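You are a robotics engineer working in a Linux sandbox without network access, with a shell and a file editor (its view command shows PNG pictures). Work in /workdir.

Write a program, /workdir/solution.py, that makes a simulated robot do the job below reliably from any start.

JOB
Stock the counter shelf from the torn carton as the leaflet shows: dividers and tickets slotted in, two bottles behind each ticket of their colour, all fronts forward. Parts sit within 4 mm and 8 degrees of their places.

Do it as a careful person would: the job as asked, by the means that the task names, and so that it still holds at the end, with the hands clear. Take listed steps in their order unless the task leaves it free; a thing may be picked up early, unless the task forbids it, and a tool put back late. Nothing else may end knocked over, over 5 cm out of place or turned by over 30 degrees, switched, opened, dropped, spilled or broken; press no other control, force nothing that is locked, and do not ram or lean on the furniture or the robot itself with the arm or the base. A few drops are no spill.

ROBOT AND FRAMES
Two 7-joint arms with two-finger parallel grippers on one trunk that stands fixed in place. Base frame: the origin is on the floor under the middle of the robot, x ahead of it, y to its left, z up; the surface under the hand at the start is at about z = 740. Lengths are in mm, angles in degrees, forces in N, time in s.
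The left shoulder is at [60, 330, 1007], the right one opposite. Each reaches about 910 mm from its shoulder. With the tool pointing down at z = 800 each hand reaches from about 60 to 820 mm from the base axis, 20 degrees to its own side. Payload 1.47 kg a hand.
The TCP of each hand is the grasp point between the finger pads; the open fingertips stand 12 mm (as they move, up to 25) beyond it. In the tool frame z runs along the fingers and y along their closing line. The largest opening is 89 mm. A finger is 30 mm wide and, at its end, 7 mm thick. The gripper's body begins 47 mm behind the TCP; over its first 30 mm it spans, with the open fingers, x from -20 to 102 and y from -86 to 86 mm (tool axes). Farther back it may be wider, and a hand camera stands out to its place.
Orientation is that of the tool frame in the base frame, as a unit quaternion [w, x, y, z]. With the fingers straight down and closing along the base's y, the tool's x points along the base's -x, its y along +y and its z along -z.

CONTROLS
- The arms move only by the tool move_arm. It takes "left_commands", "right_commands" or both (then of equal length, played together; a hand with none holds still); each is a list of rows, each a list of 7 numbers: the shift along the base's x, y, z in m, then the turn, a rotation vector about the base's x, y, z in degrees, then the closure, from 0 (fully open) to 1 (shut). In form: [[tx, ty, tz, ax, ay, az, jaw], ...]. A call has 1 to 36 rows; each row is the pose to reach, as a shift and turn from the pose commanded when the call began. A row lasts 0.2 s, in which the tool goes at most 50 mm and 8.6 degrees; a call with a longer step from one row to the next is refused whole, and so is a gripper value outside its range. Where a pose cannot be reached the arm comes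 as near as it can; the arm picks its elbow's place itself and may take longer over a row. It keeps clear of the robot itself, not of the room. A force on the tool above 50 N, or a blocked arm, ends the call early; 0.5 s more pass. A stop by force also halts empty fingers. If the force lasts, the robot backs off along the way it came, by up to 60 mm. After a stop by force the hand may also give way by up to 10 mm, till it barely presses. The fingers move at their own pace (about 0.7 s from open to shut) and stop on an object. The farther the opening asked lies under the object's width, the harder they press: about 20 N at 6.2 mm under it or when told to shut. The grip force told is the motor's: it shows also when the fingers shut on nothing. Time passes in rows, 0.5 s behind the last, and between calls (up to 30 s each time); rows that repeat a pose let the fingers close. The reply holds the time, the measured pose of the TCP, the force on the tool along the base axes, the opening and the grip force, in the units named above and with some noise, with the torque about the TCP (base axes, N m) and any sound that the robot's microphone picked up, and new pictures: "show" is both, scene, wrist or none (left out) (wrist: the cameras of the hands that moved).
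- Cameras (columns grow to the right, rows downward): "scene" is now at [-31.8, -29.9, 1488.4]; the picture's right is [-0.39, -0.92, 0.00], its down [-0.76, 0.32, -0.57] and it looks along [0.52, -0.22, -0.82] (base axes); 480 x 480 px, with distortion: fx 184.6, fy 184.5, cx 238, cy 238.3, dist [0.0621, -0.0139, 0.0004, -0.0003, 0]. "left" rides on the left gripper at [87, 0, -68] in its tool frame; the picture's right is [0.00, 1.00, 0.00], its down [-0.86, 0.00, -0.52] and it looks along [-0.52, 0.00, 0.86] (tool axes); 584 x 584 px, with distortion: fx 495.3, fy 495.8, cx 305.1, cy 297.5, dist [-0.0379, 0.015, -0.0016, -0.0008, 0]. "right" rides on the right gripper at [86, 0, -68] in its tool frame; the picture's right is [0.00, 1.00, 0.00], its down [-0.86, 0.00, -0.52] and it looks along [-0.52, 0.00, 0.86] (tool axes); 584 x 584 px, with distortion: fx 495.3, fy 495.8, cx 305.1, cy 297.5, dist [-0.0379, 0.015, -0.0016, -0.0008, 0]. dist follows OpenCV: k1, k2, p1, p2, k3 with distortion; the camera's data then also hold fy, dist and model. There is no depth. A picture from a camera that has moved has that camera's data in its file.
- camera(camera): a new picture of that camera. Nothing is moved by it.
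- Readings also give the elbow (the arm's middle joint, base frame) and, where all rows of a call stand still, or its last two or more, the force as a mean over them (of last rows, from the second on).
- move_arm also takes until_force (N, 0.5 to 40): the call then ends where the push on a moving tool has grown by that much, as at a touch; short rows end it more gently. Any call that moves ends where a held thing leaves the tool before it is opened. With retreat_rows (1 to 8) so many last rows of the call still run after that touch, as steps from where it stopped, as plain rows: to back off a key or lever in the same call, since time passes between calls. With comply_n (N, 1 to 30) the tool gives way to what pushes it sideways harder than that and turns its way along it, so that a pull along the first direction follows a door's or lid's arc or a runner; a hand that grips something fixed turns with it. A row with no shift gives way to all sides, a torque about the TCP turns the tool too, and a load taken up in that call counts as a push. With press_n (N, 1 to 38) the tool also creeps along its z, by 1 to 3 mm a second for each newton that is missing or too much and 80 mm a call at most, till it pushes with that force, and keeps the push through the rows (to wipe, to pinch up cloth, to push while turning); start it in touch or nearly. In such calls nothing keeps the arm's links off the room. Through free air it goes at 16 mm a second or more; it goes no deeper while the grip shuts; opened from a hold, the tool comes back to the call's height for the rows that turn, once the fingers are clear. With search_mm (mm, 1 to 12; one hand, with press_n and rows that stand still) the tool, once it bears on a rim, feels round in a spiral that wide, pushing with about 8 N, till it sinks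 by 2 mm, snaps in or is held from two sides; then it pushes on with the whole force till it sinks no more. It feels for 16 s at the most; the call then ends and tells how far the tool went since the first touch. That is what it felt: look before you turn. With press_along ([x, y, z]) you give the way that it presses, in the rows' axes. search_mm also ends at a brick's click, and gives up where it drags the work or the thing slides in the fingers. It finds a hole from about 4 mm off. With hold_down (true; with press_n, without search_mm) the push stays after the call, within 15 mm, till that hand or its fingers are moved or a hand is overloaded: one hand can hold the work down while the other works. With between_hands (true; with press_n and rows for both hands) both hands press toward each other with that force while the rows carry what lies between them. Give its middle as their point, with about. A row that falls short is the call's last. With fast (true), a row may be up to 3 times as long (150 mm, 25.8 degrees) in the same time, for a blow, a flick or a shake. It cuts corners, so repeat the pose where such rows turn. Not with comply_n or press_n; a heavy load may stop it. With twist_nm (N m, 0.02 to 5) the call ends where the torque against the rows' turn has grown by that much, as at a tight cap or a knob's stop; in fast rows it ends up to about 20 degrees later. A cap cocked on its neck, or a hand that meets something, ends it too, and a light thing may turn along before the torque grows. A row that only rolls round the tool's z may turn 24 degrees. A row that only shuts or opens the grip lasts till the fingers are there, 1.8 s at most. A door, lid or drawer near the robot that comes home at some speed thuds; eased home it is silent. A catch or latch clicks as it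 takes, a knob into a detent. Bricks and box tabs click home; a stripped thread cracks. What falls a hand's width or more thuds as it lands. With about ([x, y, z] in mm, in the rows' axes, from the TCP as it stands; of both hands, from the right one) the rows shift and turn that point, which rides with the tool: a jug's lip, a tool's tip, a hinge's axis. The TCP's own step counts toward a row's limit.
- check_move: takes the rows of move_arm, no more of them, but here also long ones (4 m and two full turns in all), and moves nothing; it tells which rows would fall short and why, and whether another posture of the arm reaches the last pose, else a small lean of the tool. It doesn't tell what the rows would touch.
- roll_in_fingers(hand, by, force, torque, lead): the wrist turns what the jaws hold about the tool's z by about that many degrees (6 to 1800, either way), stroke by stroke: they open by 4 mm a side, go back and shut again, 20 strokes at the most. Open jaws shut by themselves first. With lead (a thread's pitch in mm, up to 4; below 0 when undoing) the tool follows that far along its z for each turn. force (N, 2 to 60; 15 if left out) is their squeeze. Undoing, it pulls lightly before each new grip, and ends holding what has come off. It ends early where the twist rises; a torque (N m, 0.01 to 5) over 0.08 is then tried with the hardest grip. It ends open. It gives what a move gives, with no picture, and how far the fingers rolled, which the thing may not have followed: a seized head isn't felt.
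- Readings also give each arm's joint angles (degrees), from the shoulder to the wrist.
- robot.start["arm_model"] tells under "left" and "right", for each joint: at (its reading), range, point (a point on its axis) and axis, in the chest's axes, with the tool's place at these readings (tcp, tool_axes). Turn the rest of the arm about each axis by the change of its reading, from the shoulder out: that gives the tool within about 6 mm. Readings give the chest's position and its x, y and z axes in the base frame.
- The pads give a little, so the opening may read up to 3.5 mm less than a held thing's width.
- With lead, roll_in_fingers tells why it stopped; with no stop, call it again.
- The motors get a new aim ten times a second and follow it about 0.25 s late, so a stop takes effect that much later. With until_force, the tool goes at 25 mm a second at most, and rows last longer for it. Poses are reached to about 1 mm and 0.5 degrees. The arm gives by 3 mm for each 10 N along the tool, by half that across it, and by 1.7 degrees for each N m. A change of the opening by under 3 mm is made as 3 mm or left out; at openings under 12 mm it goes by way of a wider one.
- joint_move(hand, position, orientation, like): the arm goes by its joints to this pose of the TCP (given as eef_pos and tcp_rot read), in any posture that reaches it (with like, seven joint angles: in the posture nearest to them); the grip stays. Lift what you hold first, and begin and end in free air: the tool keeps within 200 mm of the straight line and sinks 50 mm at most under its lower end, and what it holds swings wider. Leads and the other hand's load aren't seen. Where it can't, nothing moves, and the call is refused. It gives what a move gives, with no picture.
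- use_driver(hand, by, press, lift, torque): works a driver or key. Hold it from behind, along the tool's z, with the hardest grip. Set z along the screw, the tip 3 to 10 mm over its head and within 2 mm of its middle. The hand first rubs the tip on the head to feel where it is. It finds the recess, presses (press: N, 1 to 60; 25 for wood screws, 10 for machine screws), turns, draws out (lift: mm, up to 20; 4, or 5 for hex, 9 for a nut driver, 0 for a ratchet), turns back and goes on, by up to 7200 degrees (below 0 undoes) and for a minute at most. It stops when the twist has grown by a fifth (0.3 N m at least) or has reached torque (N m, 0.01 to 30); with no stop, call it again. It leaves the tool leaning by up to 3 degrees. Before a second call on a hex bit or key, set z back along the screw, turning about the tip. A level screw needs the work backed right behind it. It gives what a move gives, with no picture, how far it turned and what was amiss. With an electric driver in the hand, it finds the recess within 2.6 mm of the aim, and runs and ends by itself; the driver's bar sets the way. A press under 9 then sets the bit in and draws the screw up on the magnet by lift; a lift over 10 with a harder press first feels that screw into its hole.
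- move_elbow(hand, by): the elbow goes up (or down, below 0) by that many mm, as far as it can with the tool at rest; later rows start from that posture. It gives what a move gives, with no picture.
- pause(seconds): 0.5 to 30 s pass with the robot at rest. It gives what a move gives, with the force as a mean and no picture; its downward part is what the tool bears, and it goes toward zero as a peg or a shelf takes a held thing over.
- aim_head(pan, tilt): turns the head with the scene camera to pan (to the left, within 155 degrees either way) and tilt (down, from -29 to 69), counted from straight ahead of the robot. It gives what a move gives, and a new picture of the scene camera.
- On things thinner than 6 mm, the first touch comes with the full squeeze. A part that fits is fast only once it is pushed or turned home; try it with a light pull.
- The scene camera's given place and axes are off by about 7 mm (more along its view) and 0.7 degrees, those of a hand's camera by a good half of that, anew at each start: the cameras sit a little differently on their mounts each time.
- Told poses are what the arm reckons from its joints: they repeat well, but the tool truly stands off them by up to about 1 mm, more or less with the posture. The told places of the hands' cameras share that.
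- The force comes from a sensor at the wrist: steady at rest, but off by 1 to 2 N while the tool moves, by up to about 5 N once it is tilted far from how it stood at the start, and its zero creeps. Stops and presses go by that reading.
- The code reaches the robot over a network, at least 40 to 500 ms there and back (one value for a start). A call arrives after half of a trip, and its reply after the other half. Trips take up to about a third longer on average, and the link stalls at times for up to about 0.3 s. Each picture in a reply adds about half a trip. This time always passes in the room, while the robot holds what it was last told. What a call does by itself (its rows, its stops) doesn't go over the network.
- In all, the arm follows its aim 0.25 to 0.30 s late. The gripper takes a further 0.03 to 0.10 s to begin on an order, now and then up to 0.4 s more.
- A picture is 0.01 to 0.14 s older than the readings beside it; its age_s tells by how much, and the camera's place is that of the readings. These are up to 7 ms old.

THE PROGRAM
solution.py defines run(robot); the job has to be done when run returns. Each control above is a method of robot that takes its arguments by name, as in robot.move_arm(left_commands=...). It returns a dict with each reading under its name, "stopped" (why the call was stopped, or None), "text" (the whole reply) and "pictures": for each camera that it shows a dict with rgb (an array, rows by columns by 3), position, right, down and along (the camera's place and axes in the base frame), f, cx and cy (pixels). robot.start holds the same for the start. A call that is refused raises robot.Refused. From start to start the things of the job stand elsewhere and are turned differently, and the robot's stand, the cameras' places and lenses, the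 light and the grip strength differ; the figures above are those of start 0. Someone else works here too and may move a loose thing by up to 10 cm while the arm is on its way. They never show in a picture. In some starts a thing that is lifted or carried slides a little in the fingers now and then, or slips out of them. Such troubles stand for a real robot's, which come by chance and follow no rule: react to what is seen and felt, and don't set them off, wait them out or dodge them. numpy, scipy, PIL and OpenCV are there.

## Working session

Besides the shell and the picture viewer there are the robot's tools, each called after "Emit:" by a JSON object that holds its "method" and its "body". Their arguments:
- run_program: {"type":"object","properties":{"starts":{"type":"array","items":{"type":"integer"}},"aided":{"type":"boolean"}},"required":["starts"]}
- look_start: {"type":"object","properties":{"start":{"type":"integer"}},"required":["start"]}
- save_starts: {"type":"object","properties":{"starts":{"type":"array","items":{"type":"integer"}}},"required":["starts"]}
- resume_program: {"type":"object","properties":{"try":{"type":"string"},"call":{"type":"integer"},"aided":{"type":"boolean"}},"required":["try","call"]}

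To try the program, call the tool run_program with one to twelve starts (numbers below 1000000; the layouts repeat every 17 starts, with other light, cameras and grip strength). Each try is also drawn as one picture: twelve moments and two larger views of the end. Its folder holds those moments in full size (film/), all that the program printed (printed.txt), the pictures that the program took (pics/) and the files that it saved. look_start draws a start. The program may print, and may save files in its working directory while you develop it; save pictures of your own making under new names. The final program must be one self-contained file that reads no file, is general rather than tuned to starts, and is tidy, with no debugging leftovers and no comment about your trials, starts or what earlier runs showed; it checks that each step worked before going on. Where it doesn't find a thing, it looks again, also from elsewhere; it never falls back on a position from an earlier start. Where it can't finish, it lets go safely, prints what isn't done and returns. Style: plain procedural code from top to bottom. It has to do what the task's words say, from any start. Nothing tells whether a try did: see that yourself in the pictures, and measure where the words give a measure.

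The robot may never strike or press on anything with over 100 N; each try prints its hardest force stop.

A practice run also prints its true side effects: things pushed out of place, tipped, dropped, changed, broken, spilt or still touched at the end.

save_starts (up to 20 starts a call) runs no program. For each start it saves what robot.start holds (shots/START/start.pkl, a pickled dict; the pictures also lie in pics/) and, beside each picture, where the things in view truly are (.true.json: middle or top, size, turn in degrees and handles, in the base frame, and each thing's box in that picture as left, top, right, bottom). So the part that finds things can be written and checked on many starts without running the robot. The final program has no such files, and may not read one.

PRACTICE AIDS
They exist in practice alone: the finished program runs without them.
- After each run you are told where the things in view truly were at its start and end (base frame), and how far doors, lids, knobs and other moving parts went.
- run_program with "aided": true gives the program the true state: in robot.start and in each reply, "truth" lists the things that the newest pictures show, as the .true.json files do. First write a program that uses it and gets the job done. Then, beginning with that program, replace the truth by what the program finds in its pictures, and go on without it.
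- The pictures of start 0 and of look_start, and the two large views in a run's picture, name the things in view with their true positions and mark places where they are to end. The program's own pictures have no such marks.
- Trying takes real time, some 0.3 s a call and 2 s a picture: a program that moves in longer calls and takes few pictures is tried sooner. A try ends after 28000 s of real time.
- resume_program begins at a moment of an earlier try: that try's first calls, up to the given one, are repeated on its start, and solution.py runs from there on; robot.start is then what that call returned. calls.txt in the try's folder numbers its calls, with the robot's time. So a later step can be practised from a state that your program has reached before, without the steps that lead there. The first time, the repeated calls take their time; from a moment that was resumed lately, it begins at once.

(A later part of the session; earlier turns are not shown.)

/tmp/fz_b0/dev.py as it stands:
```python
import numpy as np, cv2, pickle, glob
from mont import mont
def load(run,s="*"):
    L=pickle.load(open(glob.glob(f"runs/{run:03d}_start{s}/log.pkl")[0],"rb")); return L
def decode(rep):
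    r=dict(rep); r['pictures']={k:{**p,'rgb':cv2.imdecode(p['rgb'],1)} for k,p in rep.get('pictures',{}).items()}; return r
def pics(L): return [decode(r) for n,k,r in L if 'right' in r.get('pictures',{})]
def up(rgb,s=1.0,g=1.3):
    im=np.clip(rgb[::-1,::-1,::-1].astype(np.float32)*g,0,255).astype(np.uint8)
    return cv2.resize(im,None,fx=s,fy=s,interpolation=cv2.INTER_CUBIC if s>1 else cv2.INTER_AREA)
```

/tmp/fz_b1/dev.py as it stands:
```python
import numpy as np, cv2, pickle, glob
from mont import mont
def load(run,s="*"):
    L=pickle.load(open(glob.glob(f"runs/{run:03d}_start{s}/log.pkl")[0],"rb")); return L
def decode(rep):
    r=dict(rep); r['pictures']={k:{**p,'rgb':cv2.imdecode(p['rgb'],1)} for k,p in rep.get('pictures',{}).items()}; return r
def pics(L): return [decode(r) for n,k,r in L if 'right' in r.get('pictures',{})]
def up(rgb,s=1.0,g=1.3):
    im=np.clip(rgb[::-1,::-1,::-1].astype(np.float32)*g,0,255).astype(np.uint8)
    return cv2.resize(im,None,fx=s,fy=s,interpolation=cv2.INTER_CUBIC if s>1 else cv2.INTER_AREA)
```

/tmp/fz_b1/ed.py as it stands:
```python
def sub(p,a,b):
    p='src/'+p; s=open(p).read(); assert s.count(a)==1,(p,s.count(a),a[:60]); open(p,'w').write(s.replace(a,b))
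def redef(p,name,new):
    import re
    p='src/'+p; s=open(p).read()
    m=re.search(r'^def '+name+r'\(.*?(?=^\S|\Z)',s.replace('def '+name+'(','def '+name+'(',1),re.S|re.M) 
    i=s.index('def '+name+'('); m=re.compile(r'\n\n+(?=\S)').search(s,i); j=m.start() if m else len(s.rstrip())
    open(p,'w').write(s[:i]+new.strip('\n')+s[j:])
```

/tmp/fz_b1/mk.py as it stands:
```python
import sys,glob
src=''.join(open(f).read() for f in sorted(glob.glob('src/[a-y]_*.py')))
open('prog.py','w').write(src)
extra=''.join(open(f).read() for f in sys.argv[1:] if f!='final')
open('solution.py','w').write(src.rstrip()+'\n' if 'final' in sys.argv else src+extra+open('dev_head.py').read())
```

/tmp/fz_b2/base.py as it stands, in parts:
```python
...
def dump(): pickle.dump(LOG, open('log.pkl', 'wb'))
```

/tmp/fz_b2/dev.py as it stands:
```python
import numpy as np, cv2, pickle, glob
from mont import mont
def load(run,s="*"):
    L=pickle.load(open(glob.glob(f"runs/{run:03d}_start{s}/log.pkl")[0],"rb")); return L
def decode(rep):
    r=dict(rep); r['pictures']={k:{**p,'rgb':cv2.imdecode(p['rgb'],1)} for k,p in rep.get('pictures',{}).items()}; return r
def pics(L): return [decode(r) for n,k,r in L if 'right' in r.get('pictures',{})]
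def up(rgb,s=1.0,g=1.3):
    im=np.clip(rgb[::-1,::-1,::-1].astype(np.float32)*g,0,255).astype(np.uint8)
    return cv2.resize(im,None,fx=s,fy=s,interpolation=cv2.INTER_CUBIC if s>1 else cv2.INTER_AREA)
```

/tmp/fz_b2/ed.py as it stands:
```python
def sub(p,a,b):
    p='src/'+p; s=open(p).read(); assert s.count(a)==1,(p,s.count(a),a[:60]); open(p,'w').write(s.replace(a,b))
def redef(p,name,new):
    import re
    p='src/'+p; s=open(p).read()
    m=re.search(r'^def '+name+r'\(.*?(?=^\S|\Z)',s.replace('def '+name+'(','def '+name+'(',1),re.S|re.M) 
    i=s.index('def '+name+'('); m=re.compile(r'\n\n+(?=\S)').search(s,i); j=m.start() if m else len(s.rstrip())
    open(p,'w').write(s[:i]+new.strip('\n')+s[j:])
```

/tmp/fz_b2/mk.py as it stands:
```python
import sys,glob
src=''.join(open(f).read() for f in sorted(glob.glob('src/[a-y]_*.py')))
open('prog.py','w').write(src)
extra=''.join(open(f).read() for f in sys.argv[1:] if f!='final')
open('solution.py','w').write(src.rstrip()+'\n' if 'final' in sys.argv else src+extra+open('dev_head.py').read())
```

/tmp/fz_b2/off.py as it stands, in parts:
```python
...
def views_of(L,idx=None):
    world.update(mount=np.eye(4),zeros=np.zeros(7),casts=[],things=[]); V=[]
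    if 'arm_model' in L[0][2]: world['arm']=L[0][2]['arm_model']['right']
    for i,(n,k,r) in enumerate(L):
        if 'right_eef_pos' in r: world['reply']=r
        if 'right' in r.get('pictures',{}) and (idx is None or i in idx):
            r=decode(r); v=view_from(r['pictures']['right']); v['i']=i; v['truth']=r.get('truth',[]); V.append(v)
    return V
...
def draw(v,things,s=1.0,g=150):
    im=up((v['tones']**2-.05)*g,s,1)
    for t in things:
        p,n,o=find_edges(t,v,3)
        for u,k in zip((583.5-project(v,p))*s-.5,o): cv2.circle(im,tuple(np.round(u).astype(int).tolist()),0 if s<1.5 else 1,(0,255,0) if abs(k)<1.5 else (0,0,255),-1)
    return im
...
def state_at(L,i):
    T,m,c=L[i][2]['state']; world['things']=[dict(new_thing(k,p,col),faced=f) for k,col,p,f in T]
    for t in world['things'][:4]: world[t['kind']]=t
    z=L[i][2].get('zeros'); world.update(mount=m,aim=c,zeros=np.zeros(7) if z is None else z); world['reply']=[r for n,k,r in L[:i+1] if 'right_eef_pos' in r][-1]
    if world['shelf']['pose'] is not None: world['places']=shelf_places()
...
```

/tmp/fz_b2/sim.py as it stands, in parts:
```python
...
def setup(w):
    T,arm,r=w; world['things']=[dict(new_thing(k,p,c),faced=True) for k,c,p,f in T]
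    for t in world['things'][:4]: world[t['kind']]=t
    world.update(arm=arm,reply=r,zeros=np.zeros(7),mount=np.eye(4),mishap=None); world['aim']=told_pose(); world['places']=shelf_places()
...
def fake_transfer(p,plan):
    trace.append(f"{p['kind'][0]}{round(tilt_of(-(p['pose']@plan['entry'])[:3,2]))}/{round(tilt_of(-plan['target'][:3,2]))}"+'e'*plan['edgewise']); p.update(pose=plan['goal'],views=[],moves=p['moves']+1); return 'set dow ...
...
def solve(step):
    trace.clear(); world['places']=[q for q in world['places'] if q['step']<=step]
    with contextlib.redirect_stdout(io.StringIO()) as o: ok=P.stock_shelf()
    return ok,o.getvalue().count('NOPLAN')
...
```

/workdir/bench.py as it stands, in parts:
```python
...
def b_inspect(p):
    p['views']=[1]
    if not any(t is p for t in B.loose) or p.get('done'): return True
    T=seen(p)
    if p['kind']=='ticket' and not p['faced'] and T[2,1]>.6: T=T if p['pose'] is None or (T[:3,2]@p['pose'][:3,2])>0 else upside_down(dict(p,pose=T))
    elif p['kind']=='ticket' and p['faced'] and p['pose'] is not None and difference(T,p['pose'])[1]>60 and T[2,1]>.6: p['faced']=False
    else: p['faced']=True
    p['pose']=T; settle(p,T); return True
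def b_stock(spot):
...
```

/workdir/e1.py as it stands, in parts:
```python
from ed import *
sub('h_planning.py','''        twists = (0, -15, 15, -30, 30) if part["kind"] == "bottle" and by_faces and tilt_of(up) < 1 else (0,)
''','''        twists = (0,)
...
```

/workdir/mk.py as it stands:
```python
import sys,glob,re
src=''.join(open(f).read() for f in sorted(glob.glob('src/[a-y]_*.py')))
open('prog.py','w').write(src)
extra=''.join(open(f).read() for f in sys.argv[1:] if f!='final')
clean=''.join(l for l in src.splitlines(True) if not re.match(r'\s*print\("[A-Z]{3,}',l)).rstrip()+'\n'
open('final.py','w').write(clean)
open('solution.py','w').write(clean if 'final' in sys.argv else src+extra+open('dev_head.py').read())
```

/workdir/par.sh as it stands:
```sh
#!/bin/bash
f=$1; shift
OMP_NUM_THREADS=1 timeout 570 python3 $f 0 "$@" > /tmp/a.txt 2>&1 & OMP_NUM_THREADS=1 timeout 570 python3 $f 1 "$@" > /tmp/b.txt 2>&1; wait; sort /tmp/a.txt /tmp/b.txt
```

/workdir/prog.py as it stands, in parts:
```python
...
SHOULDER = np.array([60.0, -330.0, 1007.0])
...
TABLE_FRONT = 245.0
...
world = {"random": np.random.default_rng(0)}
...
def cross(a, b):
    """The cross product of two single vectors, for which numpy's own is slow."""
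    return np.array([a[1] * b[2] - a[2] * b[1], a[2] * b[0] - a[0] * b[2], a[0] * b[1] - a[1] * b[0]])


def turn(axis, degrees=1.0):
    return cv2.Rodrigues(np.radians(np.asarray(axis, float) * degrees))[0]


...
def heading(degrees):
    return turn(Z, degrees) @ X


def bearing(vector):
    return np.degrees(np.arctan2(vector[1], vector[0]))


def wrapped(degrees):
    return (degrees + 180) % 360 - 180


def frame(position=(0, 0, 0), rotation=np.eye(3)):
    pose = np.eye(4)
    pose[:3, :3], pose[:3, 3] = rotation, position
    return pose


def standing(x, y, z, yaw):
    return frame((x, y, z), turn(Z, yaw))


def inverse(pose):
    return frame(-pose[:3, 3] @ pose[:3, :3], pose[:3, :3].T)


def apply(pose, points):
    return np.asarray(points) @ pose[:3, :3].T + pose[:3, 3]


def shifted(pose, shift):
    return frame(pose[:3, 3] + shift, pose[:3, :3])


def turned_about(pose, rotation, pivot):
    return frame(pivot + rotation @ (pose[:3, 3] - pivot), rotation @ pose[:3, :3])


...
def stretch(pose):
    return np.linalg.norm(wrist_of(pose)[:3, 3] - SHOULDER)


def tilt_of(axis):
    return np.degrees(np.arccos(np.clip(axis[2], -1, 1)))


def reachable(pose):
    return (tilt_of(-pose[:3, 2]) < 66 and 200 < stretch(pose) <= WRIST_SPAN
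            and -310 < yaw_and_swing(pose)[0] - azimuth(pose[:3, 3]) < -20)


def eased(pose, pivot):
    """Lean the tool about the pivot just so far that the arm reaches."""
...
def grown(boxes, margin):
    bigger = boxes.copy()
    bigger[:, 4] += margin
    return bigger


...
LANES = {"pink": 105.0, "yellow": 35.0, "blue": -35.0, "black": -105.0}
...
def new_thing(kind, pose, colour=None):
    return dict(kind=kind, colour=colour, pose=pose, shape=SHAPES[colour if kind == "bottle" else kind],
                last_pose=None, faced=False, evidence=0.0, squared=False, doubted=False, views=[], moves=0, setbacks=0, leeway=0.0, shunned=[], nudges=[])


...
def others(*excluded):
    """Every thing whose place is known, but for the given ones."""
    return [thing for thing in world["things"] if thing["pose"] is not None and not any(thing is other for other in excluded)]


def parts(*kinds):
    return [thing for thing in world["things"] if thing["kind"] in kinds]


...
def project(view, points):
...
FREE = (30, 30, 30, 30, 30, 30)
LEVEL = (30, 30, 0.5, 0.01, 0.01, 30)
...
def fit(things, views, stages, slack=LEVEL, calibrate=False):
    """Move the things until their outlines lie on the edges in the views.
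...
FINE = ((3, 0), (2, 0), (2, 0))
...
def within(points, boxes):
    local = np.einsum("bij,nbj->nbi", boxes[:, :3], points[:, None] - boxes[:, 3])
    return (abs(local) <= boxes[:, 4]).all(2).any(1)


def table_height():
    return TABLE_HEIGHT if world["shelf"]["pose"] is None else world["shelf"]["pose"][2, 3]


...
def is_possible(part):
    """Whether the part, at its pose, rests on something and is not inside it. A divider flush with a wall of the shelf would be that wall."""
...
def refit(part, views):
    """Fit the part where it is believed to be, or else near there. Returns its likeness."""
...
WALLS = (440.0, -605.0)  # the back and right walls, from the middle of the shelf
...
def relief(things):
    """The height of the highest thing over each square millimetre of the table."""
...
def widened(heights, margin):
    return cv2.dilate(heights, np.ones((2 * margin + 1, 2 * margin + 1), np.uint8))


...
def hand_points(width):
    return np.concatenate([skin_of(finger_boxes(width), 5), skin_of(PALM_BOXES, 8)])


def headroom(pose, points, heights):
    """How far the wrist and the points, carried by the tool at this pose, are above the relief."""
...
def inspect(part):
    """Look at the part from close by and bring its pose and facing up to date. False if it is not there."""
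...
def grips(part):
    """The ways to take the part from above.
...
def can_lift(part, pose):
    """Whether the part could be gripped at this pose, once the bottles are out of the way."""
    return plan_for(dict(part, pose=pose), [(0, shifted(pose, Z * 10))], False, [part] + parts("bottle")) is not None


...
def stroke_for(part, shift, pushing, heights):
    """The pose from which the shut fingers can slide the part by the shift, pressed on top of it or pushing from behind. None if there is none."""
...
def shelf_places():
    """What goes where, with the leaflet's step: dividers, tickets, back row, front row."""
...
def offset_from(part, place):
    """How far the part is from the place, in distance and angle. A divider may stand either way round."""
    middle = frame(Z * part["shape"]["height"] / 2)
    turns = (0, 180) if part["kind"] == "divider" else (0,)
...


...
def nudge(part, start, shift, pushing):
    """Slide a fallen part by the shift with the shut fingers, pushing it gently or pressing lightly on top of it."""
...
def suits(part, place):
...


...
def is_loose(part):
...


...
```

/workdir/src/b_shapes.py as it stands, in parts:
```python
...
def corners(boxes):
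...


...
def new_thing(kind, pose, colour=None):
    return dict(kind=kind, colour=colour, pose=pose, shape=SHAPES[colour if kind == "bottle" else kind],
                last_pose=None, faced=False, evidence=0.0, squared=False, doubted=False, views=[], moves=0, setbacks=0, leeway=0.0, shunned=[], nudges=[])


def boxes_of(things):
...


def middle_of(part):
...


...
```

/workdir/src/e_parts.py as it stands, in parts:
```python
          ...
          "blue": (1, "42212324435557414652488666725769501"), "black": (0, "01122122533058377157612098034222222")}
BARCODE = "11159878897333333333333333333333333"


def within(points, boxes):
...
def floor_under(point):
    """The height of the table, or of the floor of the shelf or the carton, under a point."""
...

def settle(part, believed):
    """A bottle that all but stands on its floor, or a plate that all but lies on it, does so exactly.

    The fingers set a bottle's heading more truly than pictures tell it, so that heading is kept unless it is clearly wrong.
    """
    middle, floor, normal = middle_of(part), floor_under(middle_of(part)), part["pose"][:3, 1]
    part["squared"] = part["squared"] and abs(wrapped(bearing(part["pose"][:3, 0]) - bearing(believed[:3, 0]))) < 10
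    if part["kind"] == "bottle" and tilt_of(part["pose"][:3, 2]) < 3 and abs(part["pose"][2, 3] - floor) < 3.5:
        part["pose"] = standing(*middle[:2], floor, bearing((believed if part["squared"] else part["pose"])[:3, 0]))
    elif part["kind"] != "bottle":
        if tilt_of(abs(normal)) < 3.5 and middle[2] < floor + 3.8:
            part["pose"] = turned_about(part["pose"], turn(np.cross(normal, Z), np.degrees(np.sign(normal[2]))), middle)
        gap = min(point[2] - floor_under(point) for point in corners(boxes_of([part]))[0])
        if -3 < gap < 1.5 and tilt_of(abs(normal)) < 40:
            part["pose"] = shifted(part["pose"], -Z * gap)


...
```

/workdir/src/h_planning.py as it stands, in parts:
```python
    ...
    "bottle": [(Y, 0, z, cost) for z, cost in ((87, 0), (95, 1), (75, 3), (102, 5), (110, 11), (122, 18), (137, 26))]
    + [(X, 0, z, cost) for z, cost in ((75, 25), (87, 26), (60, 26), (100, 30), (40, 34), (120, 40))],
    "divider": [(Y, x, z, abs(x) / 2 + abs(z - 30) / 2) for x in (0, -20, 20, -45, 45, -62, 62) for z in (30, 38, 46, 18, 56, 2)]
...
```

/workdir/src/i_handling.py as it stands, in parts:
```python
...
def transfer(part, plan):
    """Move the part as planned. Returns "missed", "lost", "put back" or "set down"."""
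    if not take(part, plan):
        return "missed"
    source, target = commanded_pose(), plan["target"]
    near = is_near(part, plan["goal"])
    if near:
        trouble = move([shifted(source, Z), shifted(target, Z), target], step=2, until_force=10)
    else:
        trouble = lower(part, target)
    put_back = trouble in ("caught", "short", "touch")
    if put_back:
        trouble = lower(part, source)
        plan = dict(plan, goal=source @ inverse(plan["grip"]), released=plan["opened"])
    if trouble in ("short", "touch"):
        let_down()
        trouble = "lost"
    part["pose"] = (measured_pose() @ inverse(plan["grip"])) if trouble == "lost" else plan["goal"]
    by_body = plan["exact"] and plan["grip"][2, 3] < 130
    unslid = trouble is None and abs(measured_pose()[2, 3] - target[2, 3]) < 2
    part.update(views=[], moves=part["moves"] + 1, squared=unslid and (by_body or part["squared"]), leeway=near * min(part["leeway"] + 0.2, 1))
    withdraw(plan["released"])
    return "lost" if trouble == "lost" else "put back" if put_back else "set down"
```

```bash
cd /workdir && cat > t72.py <<'EOF'
from off import *
import sys,pickle,os
# true heading errors: back, front for pink, yellow, blue, black
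TR={132:[-5,5,1,2,0,-1,0,0],133:[-5,0,-3,0,0,-3,-1,0],134:[-4,0,-2,2,1,0,0,-5],136:[1,2,-2,1,0,0,0,1],137:[0,1,0,-1,-1,0,1,2],139:[5,7,0,None,0,0,-1,1],
140:[0,-5,0,-2,0,0,0,-1],141:[0,0,0,0,0,0,-1,-1],142:[-1,1,0,-1,0,0,0,0],143:[1,-1,4,1,0,0,1,0]}
def cases(ss):
    for s in ss:
        D=pickle.load(open(f'/tmp/hd/{s}.pkl','rb'))
        for ci,c in enumerate(LANES):
            for back in (True,False):
                for j,d in enumerate(D.get((c,back),[])):
                    world['things']=[dict(new_thing(k,p,col),faced=f) for k,col,p,f in d['things']]
                    for t in world['things'][:4]: world[t['kind']]=t
                    world.update(mount=d['mount'],zeros=d['zeros']); world['places']=shelf_places()
                    yield s,c,back,j==len(D[c,back])-1,TR[s][2*ci+(not back)],parts('bottle')[d['n']],[dict(v,tones=v['tones'].astype(np.float32)) for v in d['views']]
def hd(p): return wrapped(bearing(p['pose'][:3,0])-bearing(world['shelf']['pose'][:3,0])+90)
if __name__=='__main__':
    rows={}
    for s,c,back,last,tr,p,V in cases(list(TR)[int(sys.argv[1])::2]):
        P0=p['pose']; r=[]
        for sl in (FREE,LEVEL):
            p['pose']=P0; fit([p],V,FINE*2,sl); r.append(hd(p))
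        rows.setdefault(s,[]).append((f"T{tr:+d}" if last else '')+f"({r[0]:+.0f},{r[1]:+.0f})"+' '*last)
    for s in rows: print(s,''.join(rows[s]))
EOF
./par.sh t72.py
```

```text
132 T-5(-6,-6) (+5,+5)T+5(+2,+2) (+3,+3)T+1(+3,+3) (+1,-0)T+2(-1,-1) T+0(+2,+3) (+2,+2)T-1(+1,+2) T+0(-0,+0) (+0,+1)T+0(+0,+0) 
133 T-5(-8,-8) (+0,-0)T+0(-2,-2) T-3(-2,-2) (+2,+2)T+0(+1,+2) T+0(+1,+1) (+0,+1)T-3(+0,+1) T-1(-0,+0) (+6,+6)T+0(+3,+3) 
134 T-4(-4,-4) (+1,-0)T+0(+1,+1) T-2(+1,+1) (+1,-0)T+2(+1,+1) T+1(+2,+0) (+0,+3)T+0(+4,+4) T+0(+0,-1) (-0,-0)T-5(-2,-1) 
136 T+1(+0,+0) (+2,+1)T+2(+1,+2) T-2(-1,-1) (+4,+3)T+1(+2,+5) (+1,+0)T+0(-1,-0) (+0,+0)T+0(-1,-1) T+0(+0,+1) (-1,-0)T+1(-2,-2) 
137 T+0(-1,-1) (+2,+2)T+1(-1,-1) T+0(+1,+2) (-2,-3)T-1(-1,+1) T-1(+2,+1) (+1,+2)T+0(+3,+4) T+1(+1,+2) (-2,-1)T+2(+3,+3) 
139 T+5(+4,+4) (+7,+7)T+7(+5,+4) T+0(+1,+2) T+0(+2,+1) (+3,+3)T+0(+4,+3) T-1(-1,-0) (-1,-2)T+1(+2,+2) 
140 T+0(-2,-2) (-5,-4)T-5(-5,-5) T+0(+2,+2) (-4,-5)T-2(-4,-4) T+0(+2,+2) (+2,+2)T+0(+1,+2) T+0(-0,+0) (-1,-1)T-1(-1,-0) 
141 T+0(-1,-1) (+0,+0)T+0(-1,-1) T+0(+1,+1) (+2,+2)T+0(-0,+1) T+0(+1,+2) (-0,+0)T+0(-1,-1) (-1,-1)T-1(-0,-0) (-1,-1)T-1(-1,-1) 
142 T-1(-2,-2) (+1,+1)T+1(+1,+1) T+0(+1,+1) (+0,+0)T-1(-1,-0) T+0(+1,+2) (+0,+2)T+0(+2,+2) T+0(-0,-2) (-0,-0)T+0(-0,-0) 
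143 T+1(-2,-2) (-2,-2)T-1(-2,-2) T+4(+2,+2) (-1,-1)T+1(-2,-2) T+0(+2,+2) (+0,-0)T+0(-4,-4) T+1(+2,+2) (+0,+0)T+0(-0,-0) 
```

```bash
cd /workdir && grep -n "squared" src/*.py && python3 - <<'EOF'
from ed import *
redef('e_parts.py','settle','''
def settle(part):
    """A bottle that all but stands on its floor, or a plate that all but lies on it, does so exactly.

    The heading that the fingers gave a bottle counts beside the one that is seen, unless it is clearly wrong.
    """
    middle, floor, normal = middle_of(part), floor_under(middle_of(part)), part["pose"][:3, 1]
    seen = bearing(part["pose"][:3, 0])
    off = np.inf if part["given"] is None else wrapped(2 * (part["given"] - seen)) / 2
    if abs(off) > 10:
        part["given"], off = None, 0
    if part["kind"] == "bottle" and tilt_of(part["pose"][:3, 2]) < 3 and abs(part["pose"][2, 3] - floor) < 3.5:
        part["pose"] = standing(*middle[:2], floor, seen + off * TRUST_IN_FINGERS[part["colour"]])
    elif part["kind"] != "bottle":
        if tilt_of(abs(normal)) < 3.5 and middle[2] < floor + 3.8:
            part["pose"] = turned_about(part["pose"], turn(np.cross(normal, Z), np.degrees(np.sign(normal[2]))), middle)
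        gap = min(point[2] - floor_under(point) for point in corners(boxes_of([part]))[0])
        if -3 < gap < 1.5 and tilt_of(abs(normal)) < 40:
            part["pose"] = shifted(part["pose"], -Z * gap)
''')
sub('e_parts.py','settle(part, believed)','settle(part)')
sub('e_parts.py','''BARCODE = "11159878897333333333333333333333333"
''','''BARCODE = "11159878897333333333333333333333333"
TRUST_IN_FINGERS = {"pink": 0.25, "yellow": 0.4, "blue": 0.75, "black": 0.75}  # the pads turn a boxy bottle straight, but hardly a round one
''')
sub('b_shapes.py','squared=False','given=None')
sub('y_run.py','squared=False','given=None')
sub('i_handling.py','''    part.update(views=[], moves=part["moves"] + 1, squared=unslid and (by_body or part["squared"]), leeway=near * min(part["leeway"] + 0.2, 1))
''','''    part["given"] = bearing(part["pose"][:3, 0]) if unslid and (by_body or part["given"] is not None) else None
    part.update(views=[], moves=part["moves"] + 1, leeway=near * min(part["leeway"] + 0.2, 1))
''')
EOF
sed -i 's/settle(p,T)/settle(p)/' bench.py; python3 mk.py; grep -n "squared\|given\"" src/*.py | cut -c1-150
```

```text
src/b_shapes.py:134:                last_pose=None, faced=False, evidence=0.0, squared=False, doubted=False, views=[], moves=0, setbacks=0, leeway=0.0, shunned=[], nudges=[])
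src/e_parts.py:107:    part["squared"] = part["squared"] and abs(wrapped(bearing(part["pose"][:3, 0]) - bearing(believed[:3, 0]))) < 10
src/e_parts.py:109:        part["pose"] = standing(*middle[:2], floor, bearing((believed if part["squared"] else part["pose"])[:3, 0]))
src/i_handling.py:103:    part.update(views=[], moves=part["moves"] + 1, squared=unslid and (by_body or part["squared"]), leeway=near * min(part["leeway"] + 0.2, 1))
src/y_run.py:34:    part.update(pose=None, last_pose=part["pose"], faced=False, evidence=0.0, squared=False, views=[], leeway=0.0)
src/e_parts.py:109:    off = np.inf if part["given"] is None else wrapped(2 * (part["given"] - seen)) / 2
src/e_parts.py:111:        part["given"], off = None, 0
src/i_handling.py:103:    part["given"] = bearing(part["pose"][:3, 0]) if unslid and (by_body or part["given"] is not None) else None
```

```bash
cd /workdir && cat > t73.py <<'EOF'
from sim import *
L=load(33,139); views_of(L,[4]); 
def case(x,y,yaw,face=1):
    state_at(L,566); world['mishap']=None
    p=[b for b in parts('bottle') if b['colour']=='yellow' and is_loose(b)][0]
    if x is not None: p['pose']=standing(x,y,table_height()+15.3,yaw+90)@frame(rotation=turn(X,90*face))@frame(-Z*67.5)
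    p['faced']=False
    return p
if __name__=='__main__':
    half=int(sys.argv[1])
    p=case(None,0,0)
    if not half: print(' real',middle_of(p).round(),'cap toward',round(bearing(p['pose'][:3,2])),can_lift(p,p['pose']),world['carton']['pose'][:3,3].round(),world['leaflet']['pose'][:3,3].round())
    for x,y in list(itertools.product((800,830,860,880,900,920,940),(-567,-700)))[half::2]:
        row=''
        for yaw in range(0,360,30):
            p=case(x,y,yaw); row+=' '+('#' if not is_possible(p) else 'x' if can_lift(p,p['pose']) else '.')
        print(y,x,round(np.hypot(x-60,y+330)),row,flush=True)
EOF
./par.sh t73.py
```

```text
 real [ 902. -567.  755.] cap toward -48 False [ 598. -575.  740.] [ 796. -234.  740.]
-567 800 777  x x . . . x x x . . x x
-567 830 806  x x . . x x x x . . x x
-567 860 834  x . . . . x x . . . . x
-567 880 854  x . . . . x x . . . . x
-567 900 873  x . . . . x x . . . . .
-567 920 892  x . . . . . x . . . . .
-567 940 911  . . . . . . x . . . . .
-700 800 827  . . . . . . . . . . . .
-700 830 854  . . . . . . . . . . . .
-700 860 881  . . . . . x . . . . . .
-700 880 900  . . . . . x . . . . . .
-700 900 918  . . . . . . . . . . . .
-700 920 936  . . . . . . . . . . . .
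-700 940 955  . . . . . . . . . . . .
```

```bash
cd /workdir && python3 - <<'EOF'
from ed import *
sub('h_planning.py','(40, 34), (120, 40))],','(40, 34), (120, 40), (25, 48), (13, 60), (128, 60))],')
EOF
python3 mk.py; ./par.sh t73.py; grep -h "out of reach\|leant" runs/02[3-9]*/printed.txt runs/03*/printed.txt | cut -c1-330 | head -8
```

```text
 real [ 902. -567.  755.] cap toward -48 False [ 598. -575.  740.] [ 796. -234.  740.]
-567 800 777  x x . . x x x x . . x x
-567 830 806  x x . . x x x x . . x x
-567 860 834  x . . . . x x . . . . x
-567 880 854  x . . . . x x . . . . x
-567 900 873  x . . . . x x . . . . .
-567 920 892  x . . . . . x . . . . .
-567 940 911  x . . . . . x . . . . .
-700 800 827  . . . . . . . . . . . .
-700 830 854  . . . . . . . . . . . .
-700 860 881  . . . . . x . . . . . x
-700 880 900  . . . . . x . . . . . x
-700 900 918  . . . . . x . . . . . .
-700 920 936  . . . . . . . . . . . .
-700 940 955  . . . . . . . . . . . .
  #641 t2351.7 move_ [242.4, 236.6, 945.7] w88.8 F[-0.6, -1.4, -0.5] j[60, 25, 26, 94, -41, 68, -45]  ['right hand out of reach, approached as far as the arm can: row 18 (row 18: the arm would meet the other arm; short by 13.0 mm and 0.0 degrees)']
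  #795 t2862.7 move_ [241.8, 235.3, 945.0] w88.8 F[-0.1, -1.8, -0.3] j[47, 30, 45, 92, -50, 75, -41]  ['right hand out of reach, approached as far as the arm can: row 18 (row 18: the arm would meet the other arm; short by 13.0 mm and 0.0 degrees)']
  #1067 t3758.0 move_ [223.8, 372.3, 951.8] w88.8 F[0.2, -1.4, 0.9] j[71, 52, 17, 46, -20, 76, -29]  ['right hand out of reach, approached as far as the arm can: row 8 (row 8: the arm would meet the other arm; short by 10.0 mm and 6.0 degrees)']
  #82 t260.2 move_ [564.2, -249.6, 811.0] w24.1 F[-0.2, -0.4, -0.2] j[14, 18, -5, 124, 1, 34, 11]  ["right hand out of reach, approached as far as the arm can: row 1 (row 1: the arm can't take that pose from this posture; short by 0.0 mm and 3.0 degrees)"]
  #389 t1190.8 move_ [640.2, 78.4, 817.3] w58.1 F[-0.8, -0.5, 0.5] j[-25, 88, 73, 89, -18, 26, -80]  ['the right forearm leant on something, up to 63 N', 'hardest press of base, trunk or arm so far: 56 N', 'stopped in row 15 (right hand): the arm was blocked (forearm on something outside); the commanded pose is now the measured 
  #390 t1192.9 move_ [644.4, 77.5, 819.7] w58.1 F[1.6, 1.8, -5.0] j[-25, 88, 73, 89, -18, 26, -81]  ['the right forearm leant on something, up to 60 N', 'hardest press of base, trunk or arm so far: 56 N', 'stopped in row 1 (right hand): the arm was blocked (forearm on something outside); the commanded pose is now the measured on
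  #391 t1195.1 move_ [645.4, 77.7, 820.5] w78.0 F[-0.5, -0.6, 0.6] j[-25, 88, 73, 88, -18, 26, -81]  ['the right forearm leant on something, up to 32 N', 'hardest press of base, trunk or arm so far: 56 N']
  #546 t1752.2 move_ [640.1, 70.8, 825.3] w58.1 F[0.4, -1.0, 0.1] j[-26, 85, 72, 91, -14, 25, -82]  ['the right forearm leant on something, up to 57 N', 'hardest press of base, trunk or arm so far: 57 N', 'stopped in row 12 (right hand): the arm was blocked (forearm on something outside); the commanded pose is now the measured o
```

```bash
cd /workdir && cat > t74.py <<'EOF'
from t73 import *
p=case(None,0,0); H=widened(relief(others(p)),1)
for c in grips(p):
    E=p['pose']@c['entry']; l=tilt_of(-E[:3,2]); q=c['grip'][:3,3]
    if q[2]<32 and not c['exact'] and stretch(E)<660 and reachable(eased(E,E[:3,3])) and c['grip'][:3,2]@Z>0 and E[2,0]>0 and c['gap']>c['width'] and abs(bearing(E[:3,2])+20)<15:
        o=round(c['gap']+7)
        print(q.round(),'lean',round(l),'to',round(bearing(E[:3,2])),'str',[round(stretch(e)) for e in (E,shifted(E,Z*30))],'room',[round(headroom(E@frame(-Z*b),hand_points(o),H)) for b in (0,40,80)],round(c['gap']))
EOF
python3 t74.py | head -40
```

```text
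[  0. -13.  32.] lean 53 to -26 str [621, 614] room [-127, -82, -83] 71
[  0. -19.  32.] lean 53 to -26 str [619, 613] room [-123, -75, -77] 71
[  0. -12.  31.] lean 58 to -26 str [618, 611] room [-125, -52, -93] 71
[  0. -18.  31.] lean 58 to -26 str [617, 610] room [-121, -46, -87] 71
[  0. -11.  31.] lean 63 to -25 str [618, 610] room [-125, -81, -72] 71
[  0. -17.  31.] lean 63 to -25 str [617, 609] room [-120, -96, -65] 71
[  0. -15.  20.] lean 28 to -30 str [657, 655] room [-135, -66, -2] 71
[  0. -21.  20.] lean 28 to -30 str [657, 655] room [-129, -62, 4] 71
[  0. -15.  19.] lean 33 to -29 str [642, 640] room [-128, -60, 11] 71
[  0. -21.  19.] lean 33 to -29 str [642, 640] room [-122, -54, 17] 71
[  0. -15.  19.] lean 38 to -28 str [630, 627] room [-122, -51, 22] 71
[  0. -21.  19.] lean 38 to -28 str [630, 627] room [-116, -45, 23] 71
[  0. -15.  18.] lean 43 to -27 str [621, 616] room [-116, -43, -18] 71
[  0. -21.  18.] lean 43 to -27 str [620, 616] room [-110, -37, -12] 71
[  0. -14.  17.] lean 48 to -26 str [613, 608] room [-111, -65, -50] 71
[  0. -20.  17.] lean 48 to -26 str [612, 607] room [-105, -59, -44] 71
[  0. -13.  17.] lean 53 to -26 str [609, 602] room [-109, -95, -83] 71
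[  0. -19.  17.] lean 53 to -26 str [607, 601] room [-103, -98, -77] 71
[  0. -12.  16.] lean 58 to -26 str [606, 599] room [-108, -98, -105] 71
[  0. -18.  16.] lean 58 to -26 str [605, 598] room [-104, -92, -99] 71
[  0. -11.  16.] lean 63 to -25 str [606, 598] room [-110, -102, -68] 71
[  0. -17.  16.] lean 63 to -25 str [605, 597] room [-104, -96, -61] 71
[  0. -15.   8.] lean 28 to -30 str [647, 645] room [-118, -54, 11] 71
[  0. -21.   8.] lean 28 to -30 str [647, 645] room [-112, -48, 15] 71
[  0. -15.   7.] lean 33 to -29 str [633, 630] room [-114, -43, 21] 71
[  0. -21.   7.] lean 33 to -29 str [632, 630] room [-110, -37, 21] 71
[  0. -15.   6.] lean 38 to -28 str [621, 617] room [-110, -35, 16] 71
[  0. -21.   6.] lean 38 to -28 str [620, 617] room [-104, -29, 20] 71
[  0. -15.   6.] lean 43 to -27 str [611, 607] room [-106, -35, -18] 71
[  0. -21.   6.] lean 43 to -27 str [610, 606] room [-100, -29, -12] 71
[  0. -14.   5.] lean 48 to -26 str [604, 598] room [-100, -75, -53] 71
[  0. -20.   5.] lean 48 to -26 str [603, 598] room [-96, -69, -47] 71
[  0. -13.   5.] lean 53 to -26 str [599, 593] room [-105, -104, -83] 71
[  0. -19.   5.] lean 53 to -26 str [598, 592] room [-99, -98, -77] 71
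[  0. -12.   4.] lean 58 to -26 str [597, 589] room [-94, -113, -112] 71
[  0. -18.   4.] lean 58 to -26 str [595, 588] room [-97, -107, -106] 71
[  0. -11.   4.] lean 63 to -25 str [597, 589] room [-108, -101, -95] 71
[  0. -17.   4.] lean 63 to -25 str [595, 587] room [-102, -95, -88] 71
```

```bash
cd /workdir && cat > simb.py <<'EOF'
"""planner only: a bottle falls over near where it stood"""
from sim import *
def worlds2():
    if not os.path.exists('/tmp/worlds2.pkl'):
        W=[]
        for run,s in [(32,s) for s in range(132,138)]+[(33,s) for s in range(138,144)]+[(29,s) for s in range(127,132)]:
            L=load(run,s); i=next(i for i,(n,k,r) in enumerate(L) if 'state' in r and r['state'][0] and r['state'][0][-1][2] is not None); W.append((L[i][2]['state'][0],L[0][2]['arm_model']['right'],{k:v for k,v in L[i][2].items() if k!='pictures'}))
        pickle.dump(W,open('/tmp/worlds2.pkl','wb'))
    return pickle.load(open('/tmp/worlds2.pkl','rb'))
def fallen(n):
    rng=np.random.default_rng(n); world['random']=np.random.default_rng(n); W=worlds2(); setup(W[rng.integers(len(W))]); k=rng.integers(8)
    for q in world['places'][:7+k+1]:
        p=min([p for p in parts(q['kind']) if suits(p,q) and is_loose(p)],key=lambda p:offset_from(p,q)[0])
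        if q is world['places'][7+k]: break
        p['pose']=q['pose']
    src=p['pose']; boxes=grown(boxes_of(others(p)),0.5)
    for _ in range(300):
        a=rng.uniform(0,360); c=src[:3,3]+heading(a)*rng.uniform(45,110)+rng.normal(0,8,3); a+=rng.normal(0,20)
        p['pose']=standing(c[0],c[1],floor_under(src[:3,3])+15.4,a+90)@frame(rotation=turn(X,90)@turn(Z,180*(rng.random()<.5)))@frame(-Z*67.5)
        if c[0]>TABLE_FRONT+5 and floor_under(c)==floor_under(src[:3,3]) and not within(apply(p['pose'],p['shape']['mesh'].reshape(-1,3)),boxes).any() and apply(inverse(world['shelf']['pose']),apply(p['pose'],Z*135))[1]>WALLS[1]: break
    else: return None,None
    p['faced']=False; return p,src
def only_transfer(p,plan):
    fake_transfer(p,plan)
    if p is world['subject'] and tilt_of(p['pose'][:3,2])<1: raise StopIteration
    return 'set down'
def no_drag(p,*a): raise KeyError
if __name__=='__main__':
    P.transfer=only_transfer; P.nudge=no_drag
    ns=list(map(int,sys.argv[3:])) if sys.argv[2]=='only' else range(int(sys.argv[2]),int(sys.argv[3]))
    for n in ns[int(sys.argv[1])::2]:
        p,src=fallen(n)
        if p is None: continue
        world['subject']=p; m=middle_of(p); d=round(bearing(p['pose'][:3,2])); t=time.time()
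        try: ok=solve(3)[0]; res='FAIL'
        except StopIteration: res='ok'
        except KeyError: res='NUDGE'
        print(f'{n:3d}',res,world['shelf']['pose'][:2,3].round(-1).astype(int),'from',src[:2,3].round().astype(int),'at',m.round().astype(int),'r',round(np.hypot(*(m-SHOULDER)[:2])),'cap',d,' '.join(trace)[:60],round(time.time()-t),flush=True)
EOF
python3 -c "import simb; simb.worlds2()"; ./par.sh simb.py 0 140 > /tmp/simb.txt; grep -c . /tmp/simb.txt; grep -v " ok " /tmp/simb.txt
```

```text
34
  0 NUDGE [ 610 -300] from [ 547 -817] at [ 440 -845  755] r 640 cap -169 b0/0 b0/0 b45/45 b0/0 b0/0 14
 45 NUDGE [ 560 -250] from [ 803 -473] at [ 728 -430  755] r 676 cap 143 b0/0 b0/0 b5/5 b0/0 b0/0 b0/0 23
 51 NUDGE [ 620 -300] from [ 807 -601] at [ 868 -602  755] r 853 cap -24  17
 55 NUDGE [ 570 -250] from [ 509 -783] at [ 591 -808  755] r 715 cap 3 b0/0 b0/0 14
 59 NUDGE [ 610 -250] from [ 566 -779] at [ 669 -802  755] r 770 cap -47 b0/0 b0/0 b50/50 b0/0 b0/0 b0/0 b0/0 18
105 FAIL [ 610 -300] from [ 863 -656] at [ 914 -661  755] r 916 cap -2 b0/0 b0/0 b0/0 b0/0 306
111 NUDGE [ 570 -200] from [ 700 -213] at [ 707 -163  755] r 669 cap 97 b0/0 b35/35 b0/0 b0/0 b0/0 b0/0 b0/0 b0/0 b0/0 b0/0 b0/0 34
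```

```bash
cd /workdir && cat mkres.py; sed -n 450,457p runs/032_start133/calls.txt | cut -c1-120;  sed -n 563,568p runs/033_start139/calls.txt | cut -c1-120
```

```text
"""python3 mkres.py run start call [extra code] -> solution.py that goes on from the believed state at that call"""
import numpy as np,sys,base64,pickle,os
from dev import load
run,s,i=map(int,sys.argv[1:4]); L=load(run,s); T,m,c=L[i][2]['state']
T=[(k,col,None if p is None else p.tolist(),bool(f)) for k,col,p,f in T]
open('v/res.py','w').write(f'''
def run(robot):
    world.update(robot=robot, reply=robot.start, jaw=0.0, mount=np.array({m.tolist()}), arm={L[0][2]['arm_model']['right']}, zeros=np.array({L[i][2].get('zeros',np.zeros(7)).tolist()}), casts=[], mishap=None)
    world["aim"] = told_pose()
    world["things"] = [dict(new_thing(k, None if p is None else np.array(p), col), faced=f, evidence=1.1 * f, squared=f) for k, col, p, f in {T}]
    for t in world["things"][:4]: world[t["kind"]] = t
    world["places"] = shelf_places()
    for q in parts(*KINDS): q["leeway"] = 1.0 * any(suits(q, p) and q["pose"] is not None and offset_from(q, p)[0] < 4 for p in world["places"])
    {sys.argv[4] if len(sys.argv)>4 else ''}
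    finish()
''')
os.system('python3 mk.py v/res.py '+' '.join(sys.argv[5:]))
450 1315.3 s camera
451 1320.5 s move_arm
452 1320.8 s camera
453 1325.3 s move_arm
454 1325.5 s camera
455 1330.8 s move_arm
456 1331.1 s camera
457 1336.0 s move_arm
563 1620.7 s camera
564 1626.1 s move_arm
565 1626.2 s camera
566 1631.9 s move_arm
567 1637.6 s move_arm
568 1641.7 s move_arm
```

```bash
cd /workdir && sed -i 's/, squared=f)/)/' mkres.py && cat > v/nt.py <<'EOF'

def nudge_test():
    p = [b for b in parts("bottle") if tilt_of(b["pose"][:3, 2]) > 45][0]
    print("AT", inspect(p), middle_of(p).round(), round(bearing(p["pose"][:3, 2])))
    for rel, length, pushing in ((0, 25, False), (90, 20, False), (180, 25, False), (-90, 20, True), (0, 20, True), (180, 20, True)):
        a = bearing(p["pose"][:3, 2]); shift = heading(a + rel) * length; was = middle_of(p)
        start = stroke_for(p, shift, pushing, relief(others(p)))
        if start is None:
            print("NOSTROKE", rel, pushing); continue
        nudge(p, start, shift, pushing)
        ok = inspect(p)
        if not ok:
            p["pose"] = shifted(p["pose"], was - middle_of(p)); ok = refit(p, p["views"])
        print("NUDGED", rel, pushing, "lean", round(tilt_of(-start[:3, 2])), shift.round(), ok, (middle_of(p) - was).round(), round(wrapped(bearing(p["pose"][:3, 2]) - a)))
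EOF
python3 - <<'EOF'
from dev import *
L=load(32,133)
for i in range(444,456): print(i,L[i][0],[ (t[1],t[2][:3,3].round()) if t[2] is not None else None for t in L[i][2]['state'][0] if t[1]=='pink' and t[0]=='bottle'])
EOF
```

```text
444 camera [None, ('pink', array([ 635., -676.,  744.]))]
445 move_arm [('pink', array([ 776., -308.,  756.])), ('pink', array([ 635., -676.,  744.]))]
446 camera [('pink', array([ 776., -308.,  756.])), ('pink', array([ 635., -676.,  744.]))]
447 move_arm [('pink', array([ 776., -308.,  756.])), ('pink', array([ 635., -676.,  744.]))]
448 camera [('pink', array([ 776., -308.,  756.])), ('pink', array([ 635., -676.,  744.]))]
449 move_arm [('pink', array([ 776., -308.,  756.])), ('pink', array([ 635., -676.,  744.]))]
450 camera [('pink', array([ 776., -308.,  756.])), ('pink', array([ 635., -676.,  744.]))]
451 move_arm [('pink', array([ 776., -308.,  756.])), ('pink', array([ 635., -676.,  744.]))]
452 camera [('pink', array([ 776., -308.,  756.])), ('pink', array([ 635., -676.,  744.]))]
453 move_arm [('pink', array([ 776., -308.,  756.])), ('pink', array([ 635., -676.,  744.]))]
454 camera [('pink', array([ 776., -308.,  756.])), ('pink', array([ 635., -676.,  744.]))]
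455 move_arm [('pink', array([ 776., -308.,  756.])), ('pink', array([ 635., -676.,  744.]))]
```

```bash
cd /workdir && python3 mkres.py 32 133 450 'return nudge_test()' v/nt.py; tail -5 solution.py | cut -c1-100
```

```text
def run(robot):
    t = _tm.process_time()
    try: _run(_Rec(robot))
    except Exception: print('CRASH', _tb.format_exc())
    _pk.dump(_LOG, open('log.pkl', 'wb')); print('CPU', round(_tm.process_time() - t)); print('\n' *
```

Emit:
{"method": "resume_program", "body": {"try": "032_start133", "call": 450}}

```text
start 133: the program ran to its end; ended at 1472 s after 50 calls; force stops 0; side effects: none; picture: runs/034_start133/film.png
truly, at the start (base frame, mm): shelf divider middle [585.0, 150.0, 777.0], turned -90.0 degrees; shelf divider middle [585.0, 108.0, 777.0], turned -90.0 degrees; shelf divider middle [585.0, 66.0, 777.0], turned -90.0 degrees; shelf ticket middle [560.0, -22.0, 769.0], turned -90.0 degrees; travel shampoo middle [739.0, -309.0, 807.0], turned -47.0 degrees; travel shampoo middle [635.0, -675.0, 812.0], turned 156.0 degrees; shelf ticket middle [660.0, -22.0, 769.0], turned -90.0 degrees; travel shampoo middle [679.0, -393.0, 807.0], turned 31.0 degrees; travel shampoo middle [453.0, -377.0, 807.0], turned 63.0 degrees; shelf ticket middle [510.0, -22.0, 769.0], turned -90.0 degrees; travel shampoo middle [342.0, -443.0, 807.0], turned -136.0 degrees; travel shampoo middle [522.0, -646.0, 812.0], turned -103.0 degrees; shelf ticket middle [610.0, -22.0, 769.0], turned -90.0 degrees; travel shampoo middle [741.0, -481.0, 807.0], turned 126.0 degrees; travel shampoo middle [429.0, -691.0, 807.0], turned -173.0 degrees
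truly, at the end (base frame, mm): shelf divider middle [565.0, -250.0, 799.0], turned -90.0 degrees; shelf divider middle [565.0, -320.0, 799.0], turned 90.0 degrees; shelf divider middle [566.0, -180.0, 799.0], turned -90.0 degrees; shelf ticket middle [490.0, -145.0, 781.0], turned -90.0 degrees; travel shampoo middle [751.0, -380.0, 759.0], turned 130.0 degrees; shelf ticket middle [489.0, -215.0, 781.0], turned -90.0 degrees; travel shampoo middle [677.0, -392.0, 807.0], turned 33.0 degrees; travel shampoo middle [401.0, -560.0, 807.0], turned 1.0 degrees; shelf ticket middle [489.0, -285.0, 781.0], turned -90.0 degrees; travel shampoo middle [342.0, -443.0, 807.0], turned -136.0 degrees; shelf ticket middle [489.0, -355.0, 781.0], turned -90.0 degrees; travel shampoo middle [741.0, -481.0, 807.0], turned 126.0 degrees; shelf leaflet middle [899.0, -242.0, 873.0], turned -87.0 degrees; torn carton middle [601.0, -577.0, 782.0], turned -91.0 degrees
```

```bash
cd /workdir && grep -v PIC runs/034_start133/printed.txt | grep . | cut -c1-170 | sed 's/ j\[[^]]*\]//'
```

```text
  #1 t1317.6 move_ [707.8, -242.4, 909.9] w88.7 F[-0.6, 0.3, -0.3]  
  #3 t1322.5 move_ [776.3, -293.6, 939.0] w88.7 F[-0.7, 0.3, -0.5]  
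  #5 t1327.1 move_ [763.9, -388.3, 952.8] w88.7 F[-0.7, 0.6, -0.5]  
AT True [ 741. -366.  755.] -122
  #7 t1329.9 move_ [764.1, -388.7, 953.6] w0.0 F[-0.8, 0.4, -0.4]  
  #8 t1335.1 move_ [755.5, -342.6, 844.5] w0.0 F[-0.7, 0.4, -0.3]  
  #9 t1339.7 move_ [755.7, -343.0, 796.1] w0.0 F[-1.0, 0.4, 0.3]  ['stopped in row 20 (right hand): TOUCH']
  #10 t1341.8 move_ [744.9, -363.1, 795.8] w0.0 F[0.7, 2.0, 5.9]  
  #11 t1345.4 move_ [742.1, -364.7, 989.9] w0.0 F[-0.8, 0.2, -0.4]  
  #12 t1350.3 move_ [698.6, -261.9, 911.4] w88.7 F[-0.7, 0.3, -0.4]  
  #14 t1356.0 move_ [763.8, -385.7, 954.6] w88.7 F[-0.7, 0.4, -0.4]  
  #16 t1362.0 move_ [705.0, -408.5, 954.6] w88.7 F[-0.6, 0.3, -0.7]  
NUDGED 0 False lean 0 [-13. -21.   0.] True [ -9. -19.   0.] 0
  #18 t1365.9 move_ [705.1, -408.5, 954.6] w0.0 F[-0.7, 0.3, -0.5]  
  #19 t1372.3 move_ [752.6, -340.5, 844.2] w0.0 F[-0.5, 0.1, -0.6]  
  #20 t1376.6 move_ [753.2, -340.0, 799.2] w0.0 F[-0.6, 0.4, 0.1]  ['stopped in row 18 (right hand): TOUCH']
  #21 t1378.8 move_ [771.1, -349.3, 797.2] w0.0 F[-2.8, 2.0, 6.2]  
  #22 t1382.3 move_ [769.8, -351.1, 991.9] w0.0 F[-0.5, 0.2, -0.6]  
  #23 t1388.2 move_ [717.8, -269.5, 911.4] w88.7 F[-0.7, 0.2, -0.5]  
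  #25 t1394.0 move_ [783.2, -392.7, 954.4] w88.7 F[-0.6, 0.2, -0.4]  
  #27 t1400.0 move_ [717.4, -414.2, 953.3] w88.7 F[-0.5, 0.1, -0.7]  
NUDGED 90 False lean 15 [ 17. -11.   0.] 0.5381443298969072 [0. 0. 0.] 0
  #29 t1405.3 move_ [717.4, -414.2, 953.3] w0.0 F[-0.5, 0.2, -0.7]  
  #30 t1412.7 move_ [745.9, -361.5, 844.9] w0.0 F[-0.6, 0.3, -0.5]  
  #31 t1417.3 move_ [746.2, -361.5, 793.7] w0.0 F[-0.6, 0.4, 0.1]  ['stopped in row 20 (right hand): TOUCH']
  #32 t1419.5 move_ [759.1, -339.7, 786.3] w0.0 F[-1.5, 0.6, -0.2]  
  #33 t1423.0 move_ [759.4, -339.9, 986.2] w0.0 F[-0.6, 0.3, -0.6]  
  #34 t1428.0 move_ [711.7, -238.8, 912.3] w88.7 F[-0.8, 0.5, -0.7]  
  #36 t1432.9 move_ [779.0, -291.3, 940.6] w88.7 F[-0.7, 0.3, -0.5]  
  #38 t1437.4 move_ [767.7, -385.6, 954.3] w88.7 F[-0.7, 0.2, -0.5]  
NUDGED 180 False lean 0 [13. 21.  0.] 0.42084942084942084 [0. 0. 0.] 0
NOSTROKE -90 True
  #40 t1442.3 move_ [767.7, -385.6, 954.2] w0.0 F[-0.6, 0.3, -0.5]  
  #41 t1447.5 move_ [780.4, -296.2, 822.9] w0.0 F[-0.8, 0.2, -0.6]  
  #42 t1451.9 move_ [780.2, -296.3, 773.6] w0.0 F[-0.6, 0.2, -0.2]  
  #43 t1454.4 move_ [770.2, -313.6, 773.5] w0.0 F[-0.8, 0.3, -0.6]  
  #44 t1458.0 move_ [771.9, -309.8, 972.9] w0.0 F[-0.5, 0.2, -0.4]  
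  #45 t1462.5 move_ [713.8, -370.9, 954.5] w88.7 F[-0.8, 0.2, -0.5]  
  #47 t1467.0 move_ [750.9, -273.2, 908.3] w88.7 F[-0.6, 0.3, -0.3]  
  #49 t1471.9 move_ [753.7, -410.4, 954.2] w88.7 F[-0.8, 0.4, -0.4]  
NUDGED 0 True lean 15 [-11. -17.   0.] 0.4588910133843212 [0. 0. 0.] 0
NOSTROKE 180 True
CPU 13
```

```bash
cd /workdir && cat t50.py; python3 - <<'EOF'
from off import *
L=load(34,133); L[0][2]['arm_model']=load(32,133)[0][2]['arm_model']
V=views_of(L); ims=[]
for grp in ((24,26,28),(46,48,50)):
    state_at(L,grp[0]); p=[b for b in parts("bottle") if tilt_of(b["pose"][:3, 2]) > 45][0]
    row=[]
    for v in V:
        if v['i'] in grp:
            im=draw(v,[p],1.0); u=np.clip(np.round(583-project(v,middle_of(p))).astype(int),170,414); row.append(im[u[1]-170:u[1]+170,u[0]-170:u[0]+170])
    ims.append(np.hstack(row))
cv2.imwrite('v/a.png',np.vstack(ims))
EOF
```

```text
from off import *
import sys
# overlay of the plates in given camera calls, cropped round a point
run,s=map(int,sys.argv[1].split(':')); L=load(run,s); cams=[i for i,(n,k,r) in enumerate(L) if n=='camera']; P=np.array(eval(sys.argv[2]),float); ims=[]
for c in map(int,sys.argv[3:]):
    V=views_of(L,cams[:28:7]+[c]); j=next(j for j in range(c+1,len(L)) if 'state' in L[j][2]); state_at(L,j); v=V[-1]
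    T=[t for t in parts(*KINDS) if t['pose'] is not None and np.linalg.norm(middle_of(t)-P)<25]
    im=cv2.copyMakeBorder(draw(v,T,2.0,200),*[400]*4,0); u=np.round((583-project(v,P))*2+400).astype(int).clip(200,1700); ims.append(im[u[1]-200:u[1]+200,u[0]-200:u[0]+200])
    print(c,[(t['name'],t['centre'],t.get('tilt')) for t in v['truth'] if np.linalg.norm(t['centre']-P)<25],[(middle_of(t).round(1),round(edge_support(t,[v]),2)) for t in T])
cv2.imwrite('v/a.png',np.hstack(ims))
```

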